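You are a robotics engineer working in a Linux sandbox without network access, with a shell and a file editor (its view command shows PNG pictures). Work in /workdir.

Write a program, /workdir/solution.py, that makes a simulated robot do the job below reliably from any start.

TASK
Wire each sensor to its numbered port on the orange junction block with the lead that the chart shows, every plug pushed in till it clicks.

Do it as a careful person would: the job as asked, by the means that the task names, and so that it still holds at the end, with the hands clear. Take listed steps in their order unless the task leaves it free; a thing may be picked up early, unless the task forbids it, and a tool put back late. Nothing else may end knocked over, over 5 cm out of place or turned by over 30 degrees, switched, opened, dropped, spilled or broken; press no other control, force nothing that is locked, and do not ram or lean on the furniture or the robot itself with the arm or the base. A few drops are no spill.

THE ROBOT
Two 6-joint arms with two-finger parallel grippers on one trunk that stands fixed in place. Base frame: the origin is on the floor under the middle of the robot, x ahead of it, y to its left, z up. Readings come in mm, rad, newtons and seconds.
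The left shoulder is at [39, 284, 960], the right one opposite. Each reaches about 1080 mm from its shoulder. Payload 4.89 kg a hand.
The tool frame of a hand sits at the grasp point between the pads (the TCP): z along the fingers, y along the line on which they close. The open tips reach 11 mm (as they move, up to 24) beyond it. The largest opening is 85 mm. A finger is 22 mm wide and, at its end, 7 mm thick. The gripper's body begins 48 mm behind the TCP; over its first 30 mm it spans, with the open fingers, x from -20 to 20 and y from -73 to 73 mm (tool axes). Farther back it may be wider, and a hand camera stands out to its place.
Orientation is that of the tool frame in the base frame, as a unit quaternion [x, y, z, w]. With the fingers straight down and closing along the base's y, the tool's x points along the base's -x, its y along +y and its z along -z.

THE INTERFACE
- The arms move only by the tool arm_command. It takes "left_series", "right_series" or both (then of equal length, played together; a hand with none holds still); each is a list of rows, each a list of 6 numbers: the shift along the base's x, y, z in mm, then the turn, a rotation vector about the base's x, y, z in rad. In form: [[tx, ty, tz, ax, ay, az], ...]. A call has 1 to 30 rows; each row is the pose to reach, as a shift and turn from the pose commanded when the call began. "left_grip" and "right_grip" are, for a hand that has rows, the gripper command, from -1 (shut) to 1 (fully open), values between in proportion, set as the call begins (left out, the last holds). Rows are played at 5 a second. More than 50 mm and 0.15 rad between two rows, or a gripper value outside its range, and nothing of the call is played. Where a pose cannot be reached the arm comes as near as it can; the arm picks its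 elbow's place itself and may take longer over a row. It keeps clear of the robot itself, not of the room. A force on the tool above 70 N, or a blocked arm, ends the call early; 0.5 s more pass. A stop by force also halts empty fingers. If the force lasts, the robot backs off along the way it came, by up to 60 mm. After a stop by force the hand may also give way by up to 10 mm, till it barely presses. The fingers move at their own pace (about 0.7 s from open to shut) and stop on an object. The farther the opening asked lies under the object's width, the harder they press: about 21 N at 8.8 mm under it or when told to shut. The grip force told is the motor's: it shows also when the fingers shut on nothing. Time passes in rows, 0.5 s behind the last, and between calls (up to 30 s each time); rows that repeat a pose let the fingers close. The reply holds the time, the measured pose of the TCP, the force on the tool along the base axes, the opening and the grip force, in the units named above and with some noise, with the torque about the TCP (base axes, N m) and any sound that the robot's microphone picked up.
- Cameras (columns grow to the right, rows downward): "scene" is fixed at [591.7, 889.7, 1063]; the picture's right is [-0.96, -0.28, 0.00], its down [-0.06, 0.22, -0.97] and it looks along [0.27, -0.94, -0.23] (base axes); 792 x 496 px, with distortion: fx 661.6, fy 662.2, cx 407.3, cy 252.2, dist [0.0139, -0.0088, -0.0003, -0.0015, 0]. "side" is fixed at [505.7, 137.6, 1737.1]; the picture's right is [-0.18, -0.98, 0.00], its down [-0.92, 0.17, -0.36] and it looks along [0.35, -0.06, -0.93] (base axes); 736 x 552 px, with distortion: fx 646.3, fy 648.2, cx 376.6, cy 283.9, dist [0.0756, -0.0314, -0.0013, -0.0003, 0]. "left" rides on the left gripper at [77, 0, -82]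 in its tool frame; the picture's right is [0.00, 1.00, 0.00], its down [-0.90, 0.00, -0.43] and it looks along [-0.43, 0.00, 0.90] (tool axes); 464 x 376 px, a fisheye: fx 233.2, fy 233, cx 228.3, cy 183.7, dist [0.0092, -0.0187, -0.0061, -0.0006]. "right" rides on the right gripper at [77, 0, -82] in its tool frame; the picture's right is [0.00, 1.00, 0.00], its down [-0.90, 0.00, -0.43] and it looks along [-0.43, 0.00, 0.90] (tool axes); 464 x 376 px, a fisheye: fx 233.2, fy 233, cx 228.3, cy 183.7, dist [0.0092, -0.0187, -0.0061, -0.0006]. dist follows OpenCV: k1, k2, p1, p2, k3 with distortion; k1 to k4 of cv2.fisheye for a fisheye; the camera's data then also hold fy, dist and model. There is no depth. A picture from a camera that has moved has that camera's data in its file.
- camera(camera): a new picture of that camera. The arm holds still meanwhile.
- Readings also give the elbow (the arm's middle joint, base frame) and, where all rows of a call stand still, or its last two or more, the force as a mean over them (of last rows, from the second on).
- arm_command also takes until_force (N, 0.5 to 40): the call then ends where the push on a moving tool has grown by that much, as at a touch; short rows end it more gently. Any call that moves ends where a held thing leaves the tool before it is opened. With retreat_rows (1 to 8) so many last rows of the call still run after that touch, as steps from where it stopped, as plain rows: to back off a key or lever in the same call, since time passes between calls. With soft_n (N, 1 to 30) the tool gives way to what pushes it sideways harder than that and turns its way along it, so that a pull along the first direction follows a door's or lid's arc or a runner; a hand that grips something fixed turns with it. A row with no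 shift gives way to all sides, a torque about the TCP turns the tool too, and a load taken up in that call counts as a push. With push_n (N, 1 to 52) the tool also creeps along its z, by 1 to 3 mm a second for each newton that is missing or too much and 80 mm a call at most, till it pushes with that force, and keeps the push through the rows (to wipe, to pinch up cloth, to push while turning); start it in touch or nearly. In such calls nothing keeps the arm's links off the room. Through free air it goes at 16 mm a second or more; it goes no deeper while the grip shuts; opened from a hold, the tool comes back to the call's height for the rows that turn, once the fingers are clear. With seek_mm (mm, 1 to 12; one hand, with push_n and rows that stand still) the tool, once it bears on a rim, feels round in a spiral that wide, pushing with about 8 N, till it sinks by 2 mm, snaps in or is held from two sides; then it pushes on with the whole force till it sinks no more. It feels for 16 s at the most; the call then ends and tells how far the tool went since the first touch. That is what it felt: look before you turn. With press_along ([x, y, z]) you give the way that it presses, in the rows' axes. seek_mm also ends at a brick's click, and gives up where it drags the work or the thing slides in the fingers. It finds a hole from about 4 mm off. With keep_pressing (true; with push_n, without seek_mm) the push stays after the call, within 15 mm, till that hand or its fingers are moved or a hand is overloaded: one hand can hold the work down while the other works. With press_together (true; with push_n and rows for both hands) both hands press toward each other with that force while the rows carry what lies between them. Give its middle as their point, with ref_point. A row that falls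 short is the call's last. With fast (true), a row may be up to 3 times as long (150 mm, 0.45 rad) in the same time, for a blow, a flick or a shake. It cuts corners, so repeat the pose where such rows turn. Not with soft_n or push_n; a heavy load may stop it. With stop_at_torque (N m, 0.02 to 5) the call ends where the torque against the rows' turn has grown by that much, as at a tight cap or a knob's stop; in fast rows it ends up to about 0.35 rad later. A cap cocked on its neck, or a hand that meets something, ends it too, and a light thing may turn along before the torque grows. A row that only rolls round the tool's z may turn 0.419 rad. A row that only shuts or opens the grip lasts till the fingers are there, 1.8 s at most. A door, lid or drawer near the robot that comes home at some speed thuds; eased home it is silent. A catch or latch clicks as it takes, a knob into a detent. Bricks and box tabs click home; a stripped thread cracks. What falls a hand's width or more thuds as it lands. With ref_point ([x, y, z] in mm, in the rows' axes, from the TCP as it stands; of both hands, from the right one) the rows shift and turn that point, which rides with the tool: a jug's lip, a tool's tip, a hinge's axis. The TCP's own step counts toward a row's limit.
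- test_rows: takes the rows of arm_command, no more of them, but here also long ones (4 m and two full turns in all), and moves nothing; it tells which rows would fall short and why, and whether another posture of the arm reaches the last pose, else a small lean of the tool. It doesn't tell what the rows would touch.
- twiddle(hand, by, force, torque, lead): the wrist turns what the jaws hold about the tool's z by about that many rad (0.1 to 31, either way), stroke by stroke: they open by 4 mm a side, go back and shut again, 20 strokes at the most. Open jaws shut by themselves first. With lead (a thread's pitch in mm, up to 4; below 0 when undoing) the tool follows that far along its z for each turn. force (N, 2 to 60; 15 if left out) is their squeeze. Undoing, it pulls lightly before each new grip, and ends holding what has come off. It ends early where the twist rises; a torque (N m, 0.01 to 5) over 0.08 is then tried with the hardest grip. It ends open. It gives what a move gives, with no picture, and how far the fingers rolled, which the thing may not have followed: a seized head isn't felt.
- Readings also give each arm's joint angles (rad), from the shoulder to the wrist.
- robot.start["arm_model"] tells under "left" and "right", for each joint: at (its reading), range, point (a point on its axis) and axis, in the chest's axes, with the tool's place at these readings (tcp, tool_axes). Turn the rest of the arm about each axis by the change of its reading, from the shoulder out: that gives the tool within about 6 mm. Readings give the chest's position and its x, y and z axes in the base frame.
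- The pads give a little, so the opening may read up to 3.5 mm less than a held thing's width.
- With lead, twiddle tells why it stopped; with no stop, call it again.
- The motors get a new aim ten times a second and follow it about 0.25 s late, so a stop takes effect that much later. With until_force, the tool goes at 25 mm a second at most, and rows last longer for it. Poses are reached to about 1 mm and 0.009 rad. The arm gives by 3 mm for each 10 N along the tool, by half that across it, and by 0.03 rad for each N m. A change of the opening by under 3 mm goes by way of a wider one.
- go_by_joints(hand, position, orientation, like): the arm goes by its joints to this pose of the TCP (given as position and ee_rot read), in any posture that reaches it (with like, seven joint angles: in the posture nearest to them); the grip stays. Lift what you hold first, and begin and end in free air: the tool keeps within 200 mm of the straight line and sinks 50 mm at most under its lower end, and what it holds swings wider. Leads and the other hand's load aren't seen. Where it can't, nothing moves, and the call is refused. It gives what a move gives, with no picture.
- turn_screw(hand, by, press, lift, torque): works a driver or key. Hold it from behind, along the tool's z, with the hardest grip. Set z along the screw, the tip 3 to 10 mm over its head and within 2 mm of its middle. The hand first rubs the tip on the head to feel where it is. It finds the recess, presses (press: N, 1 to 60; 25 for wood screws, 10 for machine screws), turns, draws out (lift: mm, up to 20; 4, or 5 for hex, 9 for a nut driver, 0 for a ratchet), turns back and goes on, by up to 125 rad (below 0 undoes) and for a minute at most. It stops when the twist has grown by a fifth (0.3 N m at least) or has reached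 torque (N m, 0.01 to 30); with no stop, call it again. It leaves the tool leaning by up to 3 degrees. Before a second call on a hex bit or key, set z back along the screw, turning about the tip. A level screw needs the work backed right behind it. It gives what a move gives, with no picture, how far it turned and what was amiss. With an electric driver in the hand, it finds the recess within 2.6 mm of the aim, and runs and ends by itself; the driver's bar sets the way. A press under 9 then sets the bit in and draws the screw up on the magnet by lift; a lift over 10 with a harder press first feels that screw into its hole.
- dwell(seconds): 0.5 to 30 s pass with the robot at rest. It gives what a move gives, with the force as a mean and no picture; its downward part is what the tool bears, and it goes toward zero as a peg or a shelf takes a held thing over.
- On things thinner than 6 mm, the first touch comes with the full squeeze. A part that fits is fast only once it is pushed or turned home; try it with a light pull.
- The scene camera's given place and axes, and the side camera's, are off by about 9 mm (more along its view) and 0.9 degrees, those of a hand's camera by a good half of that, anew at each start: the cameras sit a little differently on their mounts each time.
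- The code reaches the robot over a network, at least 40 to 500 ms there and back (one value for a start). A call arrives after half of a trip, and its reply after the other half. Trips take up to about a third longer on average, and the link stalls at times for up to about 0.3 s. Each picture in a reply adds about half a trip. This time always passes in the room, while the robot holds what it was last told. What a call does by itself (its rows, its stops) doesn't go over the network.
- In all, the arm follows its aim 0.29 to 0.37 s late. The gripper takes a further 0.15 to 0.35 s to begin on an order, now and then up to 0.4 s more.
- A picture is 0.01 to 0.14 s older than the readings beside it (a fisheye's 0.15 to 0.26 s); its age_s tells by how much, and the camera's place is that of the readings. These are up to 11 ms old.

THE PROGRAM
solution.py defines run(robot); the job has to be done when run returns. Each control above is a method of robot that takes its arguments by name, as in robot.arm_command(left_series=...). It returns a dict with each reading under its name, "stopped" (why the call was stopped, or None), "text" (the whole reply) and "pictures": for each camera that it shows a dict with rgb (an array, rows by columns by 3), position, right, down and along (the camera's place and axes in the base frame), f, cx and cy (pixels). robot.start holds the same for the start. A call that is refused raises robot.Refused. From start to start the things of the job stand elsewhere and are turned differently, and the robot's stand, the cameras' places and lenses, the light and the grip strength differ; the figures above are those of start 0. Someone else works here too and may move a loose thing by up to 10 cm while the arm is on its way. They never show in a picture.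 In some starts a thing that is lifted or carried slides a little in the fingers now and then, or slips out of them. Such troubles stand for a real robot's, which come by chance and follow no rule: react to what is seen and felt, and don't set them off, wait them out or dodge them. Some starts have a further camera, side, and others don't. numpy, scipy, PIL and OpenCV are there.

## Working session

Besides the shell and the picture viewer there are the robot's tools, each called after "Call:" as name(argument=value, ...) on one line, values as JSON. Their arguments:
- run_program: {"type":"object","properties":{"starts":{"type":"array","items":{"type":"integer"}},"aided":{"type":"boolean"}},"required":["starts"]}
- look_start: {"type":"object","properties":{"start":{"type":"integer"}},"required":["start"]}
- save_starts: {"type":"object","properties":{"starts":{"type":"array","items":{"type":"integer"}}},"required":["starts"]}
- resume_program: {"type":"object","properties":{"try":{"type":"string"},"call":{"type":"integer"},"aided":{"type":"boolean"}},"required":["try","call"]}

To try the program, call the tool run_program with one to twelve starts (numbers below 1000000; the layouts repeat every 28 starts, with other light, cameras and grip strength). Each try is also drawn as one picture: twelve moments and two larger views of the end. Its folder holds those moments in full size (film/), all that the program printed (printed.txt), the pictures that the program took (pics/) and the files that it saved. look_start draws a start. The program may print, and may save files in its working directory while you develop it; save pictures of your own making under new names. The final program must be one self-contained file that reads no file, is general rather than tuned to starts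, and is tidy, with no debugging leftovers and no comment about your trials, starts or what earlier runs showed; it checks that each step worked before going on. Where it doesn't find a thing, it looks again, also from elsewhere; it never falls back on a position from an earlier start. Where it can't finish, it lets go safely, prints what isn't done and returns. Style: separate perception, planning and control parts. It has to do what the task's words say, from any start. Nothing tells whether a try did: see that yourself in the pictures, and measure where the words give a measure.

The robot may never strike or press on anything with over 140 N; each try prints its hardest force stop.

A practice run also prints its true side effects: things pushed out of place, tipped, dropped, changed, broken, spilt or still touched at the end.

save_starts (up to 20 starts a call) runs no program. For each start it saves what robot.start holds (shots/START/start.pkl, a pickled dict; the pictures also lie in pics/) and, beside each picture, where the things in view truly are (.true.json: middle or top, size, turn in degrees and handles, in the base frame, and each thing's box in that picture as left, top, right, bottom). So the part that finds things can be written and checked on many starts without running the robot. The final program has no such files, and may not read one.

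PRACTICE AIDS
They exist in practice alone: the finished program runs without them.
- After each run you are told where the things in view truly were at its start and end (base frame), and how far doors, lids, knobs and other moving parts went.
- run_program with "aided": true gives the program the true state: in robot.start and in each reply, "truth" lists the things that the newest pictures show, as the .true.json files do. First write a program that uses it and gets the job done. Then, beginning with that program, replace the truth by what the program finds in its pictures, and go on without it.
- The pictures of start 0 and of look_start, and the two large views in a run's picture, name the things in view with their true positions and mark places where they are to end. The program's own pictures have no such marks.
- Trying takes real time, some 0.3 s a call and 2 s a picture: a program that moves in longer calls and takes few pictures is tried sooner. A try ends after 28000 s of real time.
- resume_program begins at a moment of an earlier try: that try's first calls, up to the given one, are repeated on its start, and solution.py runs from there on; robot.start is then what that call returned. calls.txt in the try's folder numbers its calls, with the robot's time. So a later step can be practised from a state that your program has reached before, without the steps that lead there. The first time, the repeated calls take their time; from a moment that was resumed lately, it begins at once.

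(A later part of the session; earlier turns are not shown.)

```bash
cd /workdir && wc -l src/*.py dev/*.py && cat src/00_head.py src/10_view.py src/12_panel.py
```

```text
  137 src/00_head.py
  137 src/10_view.py
  188 src/12_panel.py
   90 src/14_chart.py
  252 src/16_plug.py
   85 src/30_kin.py
  168 src/32_plan.py
   62 src/50_arm.py
  230 src/52_job.py
   66 dev/debug.py
   16 dev/e1.py
   21 dev/e2.py
   12 dev/e3.py
   18 dev/e4.py
    8 dev/ed.py
   21 dev/kin.py
  106 dev/lib0.py
   14 dev/load.py
 1631 total
"""Wire each sensor to the port that the chart gives it.

Perception  calibrates the hand cameras on the sockets, reads the chart, finds plugs and cables.
Planning    chooses the next plug, a grip for it and the poses that take it to its socket.
Control     moves the arms and checks every step.

Lengths are in mm and angles in rad, in the base frame unless a name says otherwise.
"""
from collections import Counter
from dataclasses import dataclass, field
from functools import lru_cache
from itertools import product

import cv2
import numpy as np
from scipy import ndimage
from scipy.optimize import least_squares, linear_sum_assignment
from scipy.spatial import cKDTree
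from scipy.spatial.transform import Rotation

SIDES = ("left", "right")
OUTWARD = {"left": 1.0, "right": -1.0}
AHEAD, LEFTWARD, UP = np.eye(3)

# A plug, measured back from its tip: black pin, metal nut, coloured body, strain relief.
PIN_END, NUT_END, BODY_END, PLUG_LENGTH = 10.0, 24.0, 44.5, 55.0
PIN_RADIUS, PLUG_RADIUS = 4.0, 7.0
CABLE_LENGTH = 450.0

# The junction block and the sensors.
BLOCK_LENGTH = 250.0
SOCKET_HEIGHT = 40.0
LABEL_TO_PORT = 23.0

# The room that the chart takes up, from the middle of its number fields.
CHART_MIDDLE, CHART_HALF_SIZE = np.array([-165.0, 25.0, -40.0]), np.array([220.0, 160.0, 40.0])

# The hand, in its tool frame.
CAMERA_PLACE = np.array([77.0, 0.0, -82.0])
FINGER_TIP, PAD_HALF_WIDTH, FULL_OPENING = 23.5, 11.0, 85.0

# How the work is done.
CARRY_HEIGHT = 75.0
RELEASE_OPENING = 24.0
EASY_DEPTH = 115.0
CLOUD_DENSITY = 2.0


class Trouble(Exception):
    """A step did not work."""


def unit(v):
    v = np.asarray(v, float)
    return v / (np.linalg.norm(v, axis=-1, keepdims=True) + 1e-12)


def level(v):
    """The horizontal part of a vector."""
    return np.asarray(v, float) * [1.0, 1.0, 0.0]


def turn(rotation_vector):
    return Rotation.from_rotvec(rotation_vector).as_matrix()


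def turn_between(start_axes, end_axes):
    return Rotation.from_matrix(end_axes @ start_axes.T).as_rotvec()


def angle_between(a, b):
    return float(np.arccos(np.clip(unit(a) @ unit(b), -1.0, 1.0)))


def frame(z, x_hint):
    """Axes (as columns) with the given z, and with x as near to the hint as can be."""
    z = unit(z)
    x = unit(x_hint - z * (x_hint @ z))
    return np.column_stack([x, np.cross(z, x), z])


def ramp(value, zero_at, one_at):
    return np.clip((value - zero_at) / (one_at - zero_at), 0.0, 1.0)


@dataclass
class Pose:
    place: np.ndarray
    axes: np.ndarray

    def shifted(self, by):
        return Pose(self.place + by, self.axes)

    def to_base(self, points):
        return points @ self.axes.T + self.place

    def from_base(self, points):
        return (points - self.place) @ self.axes


@dataclass
class Box:
    pose: Pose
    half: np.ndarray

    def corners(self, margin=0.0):
        return self.pose.to_base(np.array(list(product((-1, 1), repeat=3))) * (self.half + margin))

    def distance(self, points):
        """Distance of points from the box, below zero inside."""
        beyond = np.abs(self.pose.from_base(points)) - self.half
        return np.linalg.norm(np.maximum(beyond, 0.0), axis=-1) + np.minimum(beyond.max(axis=-1), 0.0)


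@lru_cache(maxsize=None)
def hand_boxes(opening):
    """The hand's shape in its tool frame. The first two boxes are the fingertips."""
    def box(centre, half, rotation=(0.0, 0.0, 0.0)):
        return Box(Pose(np.array(centre, float), turn(rotation)), np.array(half, float))

    inner = opening / 2
    tip = FINGER_TIP - (inner - 7.0) ** 2 / 100
    swing = np.arcsin((inner - 7.0) / 57)
    boxes = [box((0, s * (inner + 3.7), tip - 19), (PAD_HALF_WIDTH, 3.7, 19)) for s in (-1, 1)]
    for s in (-1, 1):
        boxes += [box((0, s * (inner + 16), tip - 44), (14, 16, 7)),
                  box((0, s * (inner / 2 + 9), tip / 2 - 66), (19, 6, 28), (-s * swing, 0, 0)),
                  box((0, s * (0.58 * inner + 40), 0.4 * tip - 0.4 * inner - 47), (14, 7, 32),
                      (s * (0.66 - 0.017 * inner), 0, 0))]
    return boxes + [box((0, 0, -71), (13, 40, 23)),
                    box((0, 0, -186), (30, 38, 96)),
                    box((0, 0, -186), (38, 30, 96)),
                    box((-43, 0, -94), (13, 18, 18)),
                    box((83, 0, -94), (15, 15, 13), (0, -0.445, 0)),
                    box((54, 0, -109), (19, 6, 5), (0, -0.445, 0))]


# ======================================================================================
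# Perception
# ======================================================================================

# Middle and half width of each colour's hue, in degrees.
HUES = {"red": (0, 11), "orange": (23, 13), "yellow": (52, 15), "green": (130, 45),
        "blue": (218, 26), "purple": (280, 34)}


def hue_and_saturation(rgb):
    hsv = cv2.cvtColor(np.asarray(rgb, np.float32).reshape(-1, 1, 3), cv2.COLOR_RGB2HSV)
    return hsv[:, 0, 0].reshape(np.shape(rgb)[:-1]), hsv[:, 0, 1].reshape(np.shape(rgb)[:-1])


def hue_distance(hue, colour):
    middle, half_width = HUES[colour]
    return np.abs((hue - middle + 180) % 360 - 180) / half_width


def colour_name(rgb):
    """The name of one colour, given relative to white."""
    hue, saturation = hue_and_saturation(rgb)
    if saturation > 0.35 and np.ptp(rgb) > 0.13:
        return min(HUES, key=lambda colour: hue_distance(hue, colour))
    return "black" if max(rgb) < 0.4 else "grey"


class View:
    """A picture of a hand camera. `mount` is that camera's offset from its given place and axes."""

    def __init__(self, picture, mount, hands):
        self.mount = mount
        left, _, right = np.linalg.svd(np.column_stack([picture[k] for k in ("right", "down", "along")]))
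        self.given = Pose(np.array(picture["position"], float), left @ right)
        self.focal = np.array([picture["f"], picture["fy"]])
        self.middle = np.array([picture["cx"], picture["cy"]])
        self.distortion = np.append(np.array(picture["dist"])[3::-1], 1.0)
        self.clear = self._clear_mask(picture["rgb"].shape[:2], hands)
        self.rgb = self._balanced(np.asarray(picture["rgb"], np.float32))
        self._maps = {}

    @property
    def pose(self):
        return Pose(self.given.to_base(self.mount[:3]), self.given.axes @ turn(self.mount[3:]))

    def project(self, points):
        local = self.pose.from_base(points)
        off_axis = np.hypot(local[..., 0], local[..., 1]) + 1e-9
        angle = np.minimum(np.arctan2(off_axis, local[..., 2]), 1.35)
        radius = angle * np.polyval(self.distortion, angle * angle)
        return local[..., :2] * (radius / off_axis)[..., None] * self.focal + self.middle

    def rays(self, pixels):
        flat = (np.asarray(pixels, float) - self.middle) / self.focal
        radius = angle = np.linalg.norm(flat, axis=-1, keepdims=True) + 1e-9
        for _ in range(8):
            angle = radius / np.polyval(self.distortion, angle * angle)
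        return np.concatenate([flat * np.sin(angle) / radius, np.cos(angle)], axis=-1) @ self.pose.axes.T

    def at_height(self, pixels, height):
        rays, place = self.rays(pixels), self.pose.place
        return place + rays * ((height - place[2]) / np.minimum(rays[..., 2], -0.05))[..., None]

    def sample(self, image, points):
        """The image's values where the points appear; zero outside the picture."""
        pixels = self.project(points).astype(np.float32)
        grid = pixels.reshape(-1, pixels.shape[-2] if pixels.ndim > 1 else 1, 2)
        return cv2.remap(image, grid, None, cv2.INTER_LINEAR).reshape(pixels.shape[:-1] + image.shape[2:])

    def shows(self, points):
        return self.sample(self.clear, points) > 0.5

    def colour_map(self, colour):
        """How much each pixel has of a colour, from 0 to 1."""
        if colour not in self._maps:
            value, chroma = self.rgb.max(axis=2), np.ptp(self.rgb, axis=2)
            strength = chroma / (value + 0.3)
            if colour in HUES:
                strength *= ramp(hue_distance(hue_and_saturation(self.rgb)[0], colour), 1.25, 0.8)
                amount = ramp(strength / np.maximum(cv2.dilate(strength, np.ones((9, 9))), 0.33), 0.2, 0.75)
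            else:
                around = cv2.blur(cv2.dilate(np.minimum(value, 1.0), np.ones((31, 31))), (31, 31))
                amount = ramp(value / (around + 0.05), 0.56, 0.2) * ramp(strength, 0.26, 0.13)
            self._maps[colour] = amount.astype(np.float32)
        return self._maps[colour]

    def blobs(self, colour, smallest):
        """The pixels of each patch of a colour."""
        mask = self.colour_map(colour) * self.clear > 0.6
        labels, count = ndimage.label(ndimage.binary_closing(mask, np.ones((1, 9))))
        sizes = np.bincount(labels.ravel())
        return [np.argwhere(labels == i)[:, ::-1] for i in range(1, count + 1) if sizes[i] >= smallest]

    def _clear_mask(self, shape, hands):
        """One where the picture shows the room, zero on the hands and outside the lens's circle."""
        rows, columns = np.indices(shape)
        radius = np.hypot(columns - self.middle[0], rows - self.middle[1]) / self.focal[0]
        mask = (radius < 1.06).astype(np.float32)
        for pose, opening in hands:
            for box in hand_boxes(opening):
                corners = pose.to_base(box.corners())
                outline = (corners[:, None] + corners[None]).reshape(-1, 3) / 2
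                outline = outline[unit(self.pose.from_base(outline))[:, 2] > 0.25]
                if len(outline) > 2:
                    cv2.fillConvexPoly(mask, cv2.convexHull(np.rint(self.project(outline)).astype(np.int32)), 0)
        return cv2.erode(mask, np.ones((5, 5)))

    def _balanced(self, rgb):
        """Colours relative to the pale table and floor that fill most of each picture."""
        pixels = rgb[self.clear > 0]
        value = pixels.max(axis=1)
        pale = (value > np.percentile(value, 40)) & (np.ptp(pixels, axis=1) < 0.3 * value)
        return rgb / (np.median(pixels[pale] if pale.any() else pixels, axis=0) + 1e-3)


def triangulate(sightings):
    """The point nearest to the rays of (view, pixel) pairs."""
    matrix, vector = np.zeros((3, 3)), np.zeros(3)
    for view, pixel in sightings:
        ray = view.rays(pixel)
        across = np.eye(3) - np.outer(ray, ray)
        matrix += across
        vector += across @ view.pose.place
    return np.linalg.lstsq(matrix, vector, rcond=None)[0]


def plane_grid(pose, xs, ys):
    """Points of a pose's x-y plane, as rows along x."""
    return pose.place + np.asarray(xs)[None, :, None] * pose.axes[:, 0] + np.asarray(ys)[:, None, None] * pose.axes[:, 1]


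def peaks(score, spacing, lowest):
    """Rows and columns of a score's local maxima, the best first."""
    found = np.argwhere((score == ndimage.maximum_filter(score, spacing)) & (score > lowest))
    return found[np.argsort(-score[tuple(found.T)])]


# ---- The junction block and the sensors ----------------------------------------------
# The block's frame lies on its top: x runs along the ports to the reader's right, y away from the reader.

def find_block(views):
    """The rough pose of the long orange block, from two views or more."""
    sightings, directions = [], []
    for view in views:
        bars = []
        for pixels in view.blobs("orange", 300):
            flat = view.at_height(pixels, view.pose.place[2] - 300)
            middle, (width, height), degrees = cv2.minAreaRect(flat[:, :2].astype(np.float32))
            if 2.2 < max(width, height) / (min(width, height) + 1) < 7:
                heading = np.radians(degrees if width > height else degrees + 90)
                bars.append((len(pixels), view.project(np.append(middle, flat[0, 2])), turn(heading * UP) @ AHEAD))
        if bars:
            _, pixel, direction = max(bars, key=lambda bar: bar[0])
            sightings.append((view, pixel))
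            directions.append(direction * -np.sign(direction[1]))
    if len(sightings) < 2:
        raise Trouble("the junction block is not in view")
    middle = triangulate(sightings)
    if max(np.linalg.norm(view.project(middle) - pixel) for view, pixel in sightings) > 15:
        raise Trouble("the views disagree on the junction block")
    return Pose(middle + UP * SOCKET_HEIGHT / 4, frame(UP, np.mean(directions, axis=0)))


def find_ports(views, block):
    """Rough places of the block's ports, from the white labels in front of them."""
    grid, rows = plane_grid(block, np.arange(-170.0, 171), np.arange(-70.0, 71)), []
    for view in views:
        orange = view.sample(view.colour_map("orange"), grid) > 0.5
        patches, count = ndimage.label(ndimage.binary_opening(ndimage.binary_fill_holes(orange) & ~orange, np.ones((14, 14))))
        value = view.sample(view.rgb.min(axis=2), grid)
        labels = [grid[patches == i].mean(axis=0) for i in range(1, count + 1)
                  if (patches == i).sum() < 600 and np.median(value[patches == i]) > 0.45]
        labels.sort(key=lambda label: label @ block.axes[:, 0])
        rows.append([view.project(label + LABEL_TO_PORT * block.axes[:, 1]) for label in labels])
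    count = max(map(len, rows))
    whole = [(view, row) for view, row in zip(views, rows) if len(row) == count]
    if count < 2 or len(whole) < 2:
        raise Trouble("the block's ports are not in view")
    ports = np.array([triangulate([(view, row[i]) for view, row in whole]) for i in range(count)])
    if np.ptp(ports[:, 2]) > 15 or abs(ports[:, 2].mean() - block.place[2]) > 30:
        raise Trouble("the views disagree on the ports")
    return ports


def ring_points(radii, count):
    angles = np.arange(count) * 2 * np.pi / count
    return np.asarray(radii)[:, None, None] * np.stack([np.cos(angles), np.sin(angles), 0 * angles], axis=-1)


def socket_pixel(view, place, search):
    """The pixel of the round socket near a place, or None if the view does not show it well."""
    sight = place - view.pose.place
    if angle_between(sight, -UP) > 0.95 or not view.shows(place):
        return None
    rings = ring_points(np.arange(2.0, 8.1, 0.75), 20)
    for step, steps in ((1.0, search), (0.3, 3), (0.08, 3)):
        offsets = np.arange(-steps, steps + 1) * step
        centres = plane_grid(Pose(place, np.eye(3)), offsets, offsets).reshape(-1, 3)
        colours = np.minimum(view.sample(view.rgb, centres[:, None, None] + rings), 0.9)
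        unround = (colours.var(axis=2).mean(axis=(1, 2)) + 0.002) / (colours.var(axis=(1, 2)).mean(axis=1) + 0.002)
        place = centres[np.argmin(unround)]
    return view.project(place) if unround.min() < 0.3 and view.shows(place + 1.3 * rings).all() else None


def is_capped(views, port):
    """A black cap covers about three times the area of an open port's hole."""
    span = np.arange(-15.0, 16)
    grid = plane_grid(Pose(port, np.eye(3)), span, span)
    areas = [view.sample(view.colour_map("black"), grid).sum() for view in views if view.shows(grid).all()]
    return len(areas) > 0 and np.median(areas) > 80


def find_sensors(views, block):
    """Rough places of the sockets that stand in line with the ports, beyond the block's ends."""
    xs, ys = np.arange(-420.0, 421), np.arange(-25.0, 26)
    grid, scores = plane_grid(block, xs, ys), []
    for view in views:
        value = cv2.GaussianBlur(view.sample(view.rgb.max(axis=2), grid), (0, 0), 1.0)
        ring = np.min([ndimage.shift(value, offset[:2], order=1) for offset in ring_points([7.0], 8)[0]], axis=0)
        usable = view.shows(grid) & (unit(view.pose.place - grid)[..., 2] > 0.6)
        scores.append(np.ma.array((ring - value) / (ring + value + 0.1), mask=~ndimage.binary_erosion(usable, iterations=8)))
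    scores = np.ma.stack(scores)
    score = np.ma.median(scores, axis=0).filled(0.0) * (scores.count(axis=0) > 1) * (np.abs(xs) > BLOCK_LENGTH / 2)
    return [grid[row, column] for row, column in peaks(score, 41, 0.36)]


def calibrate(views, mounts, places, search):
    """Fit the cameras' mounts (in place) and the sockets' places to all the views of those sockets."""
    seen = [(view, i, socket_pixel(view, place, search)) for view in views for i, place in enumerate(places)]
    seen = [(view, i, pixel) for view, i, pixel in seen if pixel is not None]
    if np.bincount([i for _, i, _ in seen], minlength=len(places)).min() < 2:
        raise Trouble("a socket is not seen from two places")
    groups = [(view, [i for v, i, _ in seen if v is view], np.array([p for v, _, p in seen if v is view]))
              for view in views]
    mount_spread = np.tile([3.5, 3.5, 3.5, 0.006, 0.006, 0.006], len(mounts))

    def misses(values):
        for mount, part in zip(mounts, values[:len(mount_spread)].reshape(-1, 6)):
            mount[:] = part
        points = values[len(mount_spread):].reshape(-1, 3)
        pixels = [(view.project(points[index]) - found).ravel() / 0.2 for view, index, found in groups if index]
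        return np.concatenate(pixels + [values[:len(mount_spread)] / mount_spread])

    fit = least_squares(misses, np.concatenate([*mounts, np.ravel(places)]), loss="soft_l1", f_scale=1.5, x_scale="jac")
    if np.median(np.abs(misses(fit.x))) > 2.5:
        raise Trouble("the views disagree on the sockets")
    DEBUG("calib", len(seen), np.median(np.abs(fit.fun)) * .2, np.abs(fit.fun).max() * .2)  # DEV
    return fit.x[len(mount_spread):].reshape(-1, 3)


def row_pose(ports):
    return Pose(np.mean(ports, axis=0), frame(UP, ports[-1] - ports[0]))


def best_views(views, points, count):
    """The views that show all the points, the nearest and steepest first."""
    middle = points.reshape(-1, 3).mean(axis=0)
    showing = [view for view in views if view.shows(points).all()]
    if not showing:
        raise Trouble("a part of the panel is not in view")
    return sorted(showing, key=lambda view: np.sum((view.pose.place - middle) ** 2) / (view.pose.place - middle)[2])[:count]


def glyph(ink):
    """The biggest mark of an ink picture, centred and scaled so that two marks can be correlated."""
    labels, count = ndimage.label(ink > 0.5 * ink.max())
    if count == 0:
        raise Trouble("a number cannot be read")
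    ink = ink * ndimage.binary_dilation(labels == np.argmax(np.bincount(labels.ravel())[1:]) + 1, iterations=4)
    indices = np.indices(ink.shape)
    middle = (indices * ink).sum(axis=(1, 2)) / ink.sum()
    spread = np.sqrt(((indices - middle[:, None, None]) ** 2 * ink).sum(axis=(1, 2)) / ink.sum())
    places = middle[:, None, None] + np.mgrid[-2.2:2.2:28j, -2.4:2.4:20j] * spread[:, None, None]
    mark = ndimage.gaussian_filter(ndimage.map_coordinates(ink, places, order=1), 0.8)
    return unit((mark - ndimage.gaussian_filter(mark, 4.0)).ravel())


def port_number(views, port, block):
    """The glyph on the label in front of a port."""
    span = np.arange(-8.0, 8.01, 0.25)
    grid = plane_grid(Pose(port, block.axes), span, -span - LABEL_TO_PORT)
    value = np.mean([view.sample(view.rgb[..., 0], grid) for view in best_views(views, grid, 2)], axis=0)
    return glyph(ramp(value, 0.85 * np.percentile(value, 75), value.min()))


def sensor_colour(views, socket, block):
    """The colour of the housing round a sensor's socket."""
    grid = plane_grid(Pose(socket, block.axes), [-10.0, -8.0, 8.0, 10.0], np.arange(-20.0, -8.0))
    return colour_name(np.median([view.sample(view.rgb, grid) for view in best_views(views, grid, 5)], axis=(0, 1, 2)))


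@dataclass
class Panel:
    block: Pose
    ports: np.ndarray
    numbers: list
    sensors: dict
    caps: np.ndarray

    @property
    def table_height(self):
        return self.block.place[2] - SOCKET_HEIGHT

    @property
    def away(self):
        return self.block.axes[:, 1]

    @property
    def sockets(self):
        return np.vstack([self.ports, *self.sensors.values()])


def measure_panel(views, mounts, rough_ports):
    """Measure every socket, and calibrate the cameras on them."""
    capped = np.array([is_capped(views, port) for port in rough_ports])
    ports = calibrate(views, mounts, rough_ports[~capped], search=13)
    ports = calibrate(views, mounts, ports, search=6)
    sockets = calibrate(views, mounts, [*ports, *find_sensors(views, row_pose(ports))], search=3)
    ports, sensors = sockets[:len(ports)], sockets[len(ports):]
    caps = rough_ports[capped] + np.mean(ports - rough_ports[~capped], axis=0)
    block = Pose(np.mean([*ports, *caps], axis=0), row_pose(ports).axes)
    return Panel(block, ports, [port_number(views, port, block) for port in ports],
                 {sensor_colour(views, socket, block): socket for socket in sensors}, caps)
```

```bash
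cd /workdir && cat src/14_chart.py src/16_plug.py
```

```text
# ---- The chart -----------------------------------------------------------------------
# Each row has a swatch in the sensor's colour, a line in the lead's, and an orange field with the port's number.

@dataclass
class Wire:
    colour: str
    sockets: list


@dataclass
class Chart:
    board: Box
    wires: list


def find_number_fields(views):
    """The middles of the chart's orange number fields, from the bottom up."""
    def fields(view):
        hulls = [cv2.moments(cv2.convexHull(pixels.astype(np.int32))) for pixels in view.blobs("orange", 100)]
        return [(np.array([hull["m10"], hull["m01"]]) / hull["m00"], hull["m00"]) for hull in hulls if hull["m00"]]

    first, second = views
    places = []
    for (a, area), (b, _) in product(fields(first), fields(second)):
        place = triangulate([(first, a), (second, b)])
        size = np.sqrt(area) * np.linalg.norm(place - first.pose.place) / first.focal[0]
        if np.linalg.norm(first.project(place) - a) < 2 and 25 < size < 55:
            places.append(place)
    columns = [[p for p in places if np.linalg.norm(np.cross(p - a, unit(b - a))) < 6]
               for a, b in product(places, places) if b[2] - a[2] > 20]
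    return np.array(sorted(max(columns, key=len, default=[]), key=lambda place: place[2]))


def chart_pose(views, places):
    """The frame of the chart's face at its column of number fields, swung about it till both views agree."""
    upward = unit(places[-1] - places[0])
    rightward = unit(np.cross(upward, UP))
    axes = np.column_stack([rightward, upward, np.cross(rightward, upward)])

    def agreement(pose):
        grid = plane_grid(pose, np.arange(-360.0, 30, 2), np.arange(-110.0, 110, 2))
        shown = views[0].shows(grid) & views[1].shows(grid)
        a, b = (cv2.GaussianBlur(view.sample(view.rgb.min(axis=2), grid), (0, 0), 1.5)[shown] for view in views)
        return unit(a - a.mean()) @ unit(b - b.mean())

    return max((Pose(places.mean(axis=0), turn(swing * UP) @ axes) for swing in np.arange(-0.2, 0.2, 0.008)), key=agreement)


def read_row(views, row):
    """The sensor's colour, the lead's colour and the number's glyph of the row with its number field at a pose."""
    def picture(xs, ys):
        grid = plane_grid(row, xs, ys)
        weights = np.array([view.shows(grid) / np.linalg.norm(grid - view.pose.place, axis=-1) ** 12 for view in views])
        if not weights.any(axis=0).all():
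            raise Trouble("a part of the chart is hidden")
        shares = weights / weights.sum(axis=0)
        return sum(view.sample(view.rgb, grid) * share[..., None] for view, share in zip(views, shares))

    strip = picture(-np.arange(35.0, 280), np.arange(-13.0, 14))
    strip /= np.median(strip[-6:], axis=(0, 1))
    paleness = strip.min(axis=2)
    line = np.argmin(ndimage.uniform_filter1d(paleness[:, :40].mean(axis=1), 5))
    swatches, count = ndimage.label(ndimage.binary_erosion(paleness[3:-3].max(axis=0) < 0.85, iterations=5))
    if count == 0:
        raise Trouble("a row of the chart has no sensor")
    number = picture(np.arange(-16.0, 16, 0.5), -np.arange(-15.5, 15.6, 0.5))[..., 2]
    number -= np.minimum(number[:, :4], number[:, -4:]).mean(axis=1, keepdims=True)
    return (colour_name(np.median(strip[4:-4, swatches == count], axis=(0, 1))),
            colour_name(np.median(strip[line, :40], axis=0)),
            glyph(ramp(number, 0.1, number.max())))


def read_chart(views, panel):
    """Which sockets each lead has to join, and where the chart stands."""
    places = find_number_fields(views)
    if len(places) != len(panel.sensors):
        raise Trouble(f"{len(places)} rows are seen on the chart, and {len(panel.sensors)} sensors")
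    face = chart_pose(views, places)
    sensors, leads, numbers = zip(*(read_row(views, Pose(place, face.axes)) for place in places))
    if set(sensors) != set(panel.sensors) or len(set(leads)) != len(leads):
        raise Trouble(f"the chart's colours do not match the sensors: {sensors}, {leads}")
    likeness = np.array(numbers) @ np.array(panel.numbers).T
    DEBUG(sensors, leads, likeness.max(1), np.sort(likeness, 1)[:, -2], likeness.argmax(1))  # DEV
    rows, ports = linear_sum_assignment(-likeness)
    if len(rows) < len(places) or likeness[rows, ports].min() < 0.55:
        raise Trouble("the chart's numbers do not match the open ports")
    wires = [Wire(leads[row], [panel.sensors[sensors[row]], panel.ports[port]]) for row, port in zip(rows, ports)]
    return Chart(Box(Pose(face.to_base(CHART_MIDDLE), face.axes), CHART_HALF_SIZE), wires)


# ---- Plugs and cables ----------------------------------------------------------------

@dataclass
class Plug:
    colour: str
    middle: np.ndarray
    axis: np.ndarray
    likeness: float = 0.0

    def point(self, from_tip):
        return self.middle + np.multiply.outer(PLUG_LENGTH / 2 - from_tip, self.axis)

    @property
    def tip(self):
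        return self.point(0.0)

    def to_base(self, pose):
        return Plug(self.colour, pose.to_base(self.middle), pose.axes @ self.axis, self.likeness)

    def from_base(self, pose):
        return Plug(self.colour, pose.from_base(self.middle), self.axis @ pose.axes, self.likeness)


def distance_from_plug(points, plug):
    """The distance of points from a plug's centre line."""
    along = np.clip((points - plug.middle) @ plug.axis, -PLUG_LENGTH / 2, PLUG_LENGTH / 2)
    return np.linalg.norm(points - plug.middle - np.outer(along, plug.axis), axis=1)


def plug_pattern():
    """Spots on and beside a plug, as rows of: distance from the tip, radius there, offset to the side,
    and the weights with which the lead's colour and black speak for a plug at that spot."""
    def spots(lengths, radius, offsets, colour, black):
        cells = [(length, radius, s * offset) for length, offset, s in product(lengths, offsets, (-1, 1))]
        return [(*cell, colour / len(cells), black / len(cells)) for cell in cells]

    body, relief, pin = (27, 31, 35, 39, 43), (50, 53, 56), (1.6, 4.5, 7)
    return np.array(
        spots(body, PLUG_RADIUS, (1.5, 4.0), 0.20, 0)
        + spots(body, PLUG_RADIUS, (5.7,), 0.20, 0)
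        + spots(body, 0, (8.3, 9.5), -0.36, 0)
        + spots((NUT_END + 1.4,), PLUG_RADIUS, (1.5, 4.5), 0.14, 0)
        + spots((NUT_END - 1.4, NUT_END - 4), PLUG_RADIUS, (1.5, 4.5), -0.22, 0)
        + spots(relief, 3.6, (2.3,), 0.14, 0)
        + spots(relief, 0, (5.2,), -0.14, 0)
        + spots(pin, PIN_RADIUS, (0.8, 2.7), 0, 0.24)
        + spots((PIN_END - 1.4,), PLUG_RADIUS, (1.5,), 0, 0.08)
        + spots((PIN_END + 1.6, PIN_END + 5), PLUG_RADIUS, (1.5,), -0.05, -0.10)
        + spots(pin[:2], 0, (5.4,), 0, -0.14)
        + spots((-3.0,), 0, (1.5,), -0.05, -0.08))


PLUG_PATTERN = plug_pattern()


def pattern_points(middles, axes, sights):
    """Where the pattern's spots lie for each of many plugs, seen along the given sight lines."""
    from_tip, radius, offset = PLUG_PATTERN.T[:3]
    sideways = unit(np.cross(axes, sights))
    local = np.column_stack([PLUG_LENGTH / 2 - from_tip, offset, np.sqrt(np.maximum(radius ** 2 - offset ** 2, 0))])
    return middles[:, None] + local @ np.stack([axes, sideways, np.cross(axes, sideways)], axis=1)


def plug_likeness(view, maps, middles, axes, weights=PLUG_PATTERN[:, 3:]):
    """How much each of many plugs agrees with a view's maps of the lead's colour and of black."""
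    values = view.sample(maps, pattern_points(middles, axes, middles - view.pose.place))
    return (values * weights).sum(axis=(1, 2))


def plug_maps(view, colour):
    return np.dstack([view.colour_map(colour), view.colour_map("black")])


def shown_weights(view, plug):
    """The pattern's weights, less those of the spots that a hand hides."""
    points = pattern_points(plug.middle[None], plug.axis[None], plug.middle - view.pose.place)[0]
    return PLUG_PATTERN[:, 3:] * view.shows(points)[:, None]


def climb(score, spread, rounds=9, count=160):
    """The offsets from zero that give the highest score, by sampling ever closer round the best ones."""
    random = np.random.default_rng(0)
    best, shape = np.zeros(len(spread)), np.diag(np.square(spread))
    for _ in range(rounds):
        offsets = np.vstack([best, random.multivariate_normal(best, shape, count)])
        leaders = offsets[np.argsort(-score(offsets))[:count // 10]]
        shape = 0.25 * shape + 0.75 * (leaders - best).T @ (leaders - best) / len(leaders)
        best = leaders[:count // 20].mean(axis=0)
    return best


def fit_plug(views, plug, resting_height):
    """The plug near a guess that agrees best with the views: flat on the table, unless they speak against that."""
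    outline = plug.point(np.array([2.0, NUT_END, BODY_END]))
    views = [view for view in views if view.shows(outline).all()]
    if not views:
        return Plug(plug.colour, plug.middle, plug.axis)
    sights = np.array([plug.middle - view.pose.place for view in views])
    shares = (1 - (unit(sights) @ plug.axis) ** 2) / np.linalg.norm(sights, axis=1)
    looks = [(view, plug_maps(view, plug.colour), share * shown_weights(view, plug))
             for view, share in zip(views, shares / shares.sum())]
    across = frame(plug.axis, UP if abs(plug.axis[2]) < 0.9 else AHEAD)[:, :2]

    def free(offsets):
        middles, axes = plug.middle + offsets[:, :3], unit(plug.axis + offsets[:, 3:] @ across.T)
        middles[:, 2] = np.maximum(middles[:, 2], resting_height + 16 * np.abs(axes[:, 2]))
        return middles, axes

    def flat(offsets):
        sight = sights[np.argmax(shares)]
        middle = plug.middle + sight * (resting_height - plug.middle[2]) / sight[2]
        return middle + level(offsets), unit(level(plug.axis + offsets[:, 2:] * across[:, 1]))

    def best(poses, spread):
        def likeness(offsets):
            return sum(plug_likeness(view, maps, *poses(offsets), weights) for view, maps, weights in looks)

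        top = climb(likeness, spread)[None]
        middles, axes = poses(top)
        return Plug(plug.colour, middles[0], axes[0], float(likeness(top)[0]))

    lying, raised = best(flat, [2.5, 2.5, 0.12]), best(free, [2.5, 2.5, 3.0, 0.2, 0.12])
    return raised if len(views) > 1 and raised.likeness > lying.likeness + 0.05 else lying


def fit_held_plug(own_view, side_view, hand, held):
    """The plug between the fingers, in the tool frame, from the hand's own camera and one at its side."""
    across = np.cross(LEFTWARD, held.axis)
    own_weights = PLUG_PATTERN[:, 3:] * ((PLUG_PATTERN[:, 1] > 0) | (PLUG_PATTERN[:, 0] < PIN_END))[:, None]
    maps = [plug_maps(view, held.colour) for view in (own_view, side_view)]
    for spread in ([3.5, 2.5, 0.15, 0.5, 0.02], [1.0, 1.0, 0.05, 0.3, 0.015]):
        weights = [own_weights, shown_weights(side_view, held.to_base(hand))]

        def poses(offsets, start=held):
            return (start.middle + offsets[:, [0, 1, 3]] @ np.array([start.axis, across, LEFTWARD]),
                    unit(start.axis + offsets[:, [2, 4]] @ np.array([across, LEFTWARD])))

        def likeness(offsets):
            middles, axes = poses(offsets)
            return sum(plug_likeness(view, both, hand.to_base(middles), axes @ hand.axes.T, weight)
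                       for view, both, weight in zip((own_view, side_view), maps, weights))

        top = climb(likeness, spread, rounds=12, count=300)[None]
        middles, axes = poses(top)
        held = Plug(held.colour, middles[0], axes[0], float(likeness(top)[0] / np.maximum(weights, 0).sum()))
    return held


def plug_guesses(view, others, colour, bench):
    """Plugs that one view suggests: level ones at the thick spots of the colour, at the height the others bear out."""
    maps, *other_maps = (plug_maps(each, colour) * each.clear[..., None] for each in (view, *others))
    floor = Pose(bench.panel.block.place + UP * (PLUG_RADIUS - SOCKET_HEIGHT), bench.panel.block.axes)
    grid = plane_grid(floor, np.arange(-700.0, 700, 2), np.arange(-220.0, 440, 2))
    thickness = cv2.GaussianBlur(view.sample(maps[..., 0], grid), (0, 0), 2.0)
    spots = peaks(thickness - cv2.GaussianBlur(thickness, (0, 0), 6.0), 7, 0.25)[:40]
    headings = ring_points([1.0], 30)[0]
    axes = np.repeat(headings, 4, axis=0)
    ahead = axes * np.tile([1.0, 5.0, 9.0, 13.0], len(headings))[:, None]
    rises = np.arange(0.0, 70, 2.5)
    for row, column in spots:
        middles = grid[row, column] + ahead
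        likeness = plug_likeness(view, maps, middles, axes)
        best = np.argmax(likeness)
        if likeness[best] < 0.22:
            continue
        sight = view.pose.place - middles[best]
        places = middles[best] + np.outer(rises, sight / sight[2])
        support = sum(np.maximum(plug_likeness(other, both, places, np.tile(axes[best], (len(rises), 1))), 0)
                      for other, both in zip(others, other_maps))
        yield Plug(colour, places[np.argmax(support - 0.001 * rises)], axes[best], likeness[best])


def find_plugs(views, colour, bench):
    """The loose plugs of a colour, the surest first."""
    guesses = [guess for view in views
               for guess in plug_guesses(view, [other for other in views if other is not view], colour, bench)]
    tried, found = [], []
    for guess in sorted(guesses, key=lambda plug: -plug.likeness):
        if len(tried) < 8 and bench.is_free(guess.point(33.0)) and not any(
                np.linalg.norm(guess.middle - old.middle) < 7 and guess.axis @ old.axis > 0.9 for old in tried):
            tried.append(guess)
    for plug in sorted((fit_plug(views, guess, bench.plug_height) for guess in tried), key=lambda p: -p.likeness):
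        if plug.likeness > FOUND and all(np.linalg.norm(plug.middle - old.middle) > 12 for old in found):
            found.append(plug)
    return found


def cable_points(views, colour, bench):
    """Points in the room at which all the views that show them see a lead's colour."""
    maps = [cv2.dilate(view.colour_map(colour), np.ones((2, 2))) for view in views]
    heights = bench.panel.table_height + np.arange(2.0, 150, 2.5)
    clouds = []
    for view in views:
        pixels = np.argwhere(view.colour_map(colour) * view.clear > 0.55)[:, ::-1]
        pixels = pixels[bench.is_near(view.at_height(pixels, heights[0]))]
        pixels = pixels[::len(pixels) // 3000 + 1]
        if len(pixels) == 0:
            continue
        points = view.at_height(pixels[:, None], heights)
        shown = np.array([other.shows(points) for other in views if other is not view])
        values = np.array([other.sample(image, points) for other, image in zip(views, maps) if other is not view])
        support = ((np.minimum(values, 0.6) - 0.35) * shown).sum(axis=0) - 0.0005 * (heights - heights[0])
        best = (np.arange(len(pixels)), support.argmax(axis=1))
        clouds.append(points[best][(support[best] > 0.3) | ((support[best] > 0.15) & (best[1] < 4))])
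    cloud = np.vstack(clouds) if clouds else np.empty((0, 3))
    cloud = cloud[bench.is_free(cloud)]
    for plug in bench.loose + bench.seated:
        if colour in (plug.colour, "black"):
            cloud = cloud[distance_from_plug(cloud, plug) > PLUG_RADIUS + 6]
    cloud = cloud[np.unique(np.rint(cloud / 2.5), axis=0, return_index=True)[1]]
    return cloud[cKDTree(cloud).query_ball_point(cloud, 6.0, return_length=True) > 5]


FOUND = 0.3


@dataclass
class Bench:
    """What is known of the things on the table."""
    panel: Panel
    chart: Chart
    seated: list = field(default_factory=list)
    loose: list = field(default_factory=list)
    cables: dict = field(default_factory=dict)

    @property
    def plug_height(self):
        return self.panel.table_height + PLUG_RADIUS

    @property
    def housings(self):
        """Boxes round the block, its caps, the sensors and the plate under them."""
        def box(place, shift, half):
            return Box(Pose(place + axes @ shift, axes), np.array(half, float))

        block, axes = self.panel.block, self.panel.block.axes
        along = block.from_base(self.panel.sockets)[:, 0]
        return [box(block.place, (0, -7, -20), (BLOCK_LENGTH / 2, 31, 20)),
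                box(block.place, ((along.min() + along.max()) / 2, -17, -40), (np.ptp(along) / 2 + 58, 48, 6)),
                *(box(cap, (0, 0, 5), (8, 8, 5)) for cap in self.panel.caps),
                *(box(socket, (0, -6, -20), (15, 22, 20)) for socket in self.panel.sensors.values())]

    def is_near(self, points):
        local = self.panel.block.from_base(points)
        return (np.abs(local[..., 0]) < 700) & (local[..., 1] > -220) & (local[..., 1] < 440)

    def is_free(self, points):
        """Whether points lie outside the housings and the chart."""
        clear = [box.distance(points) > 1.5 for box in self.housings]
        return np.all(clear, axis=0) & (self.chart.board.distance(points) > 4)
```

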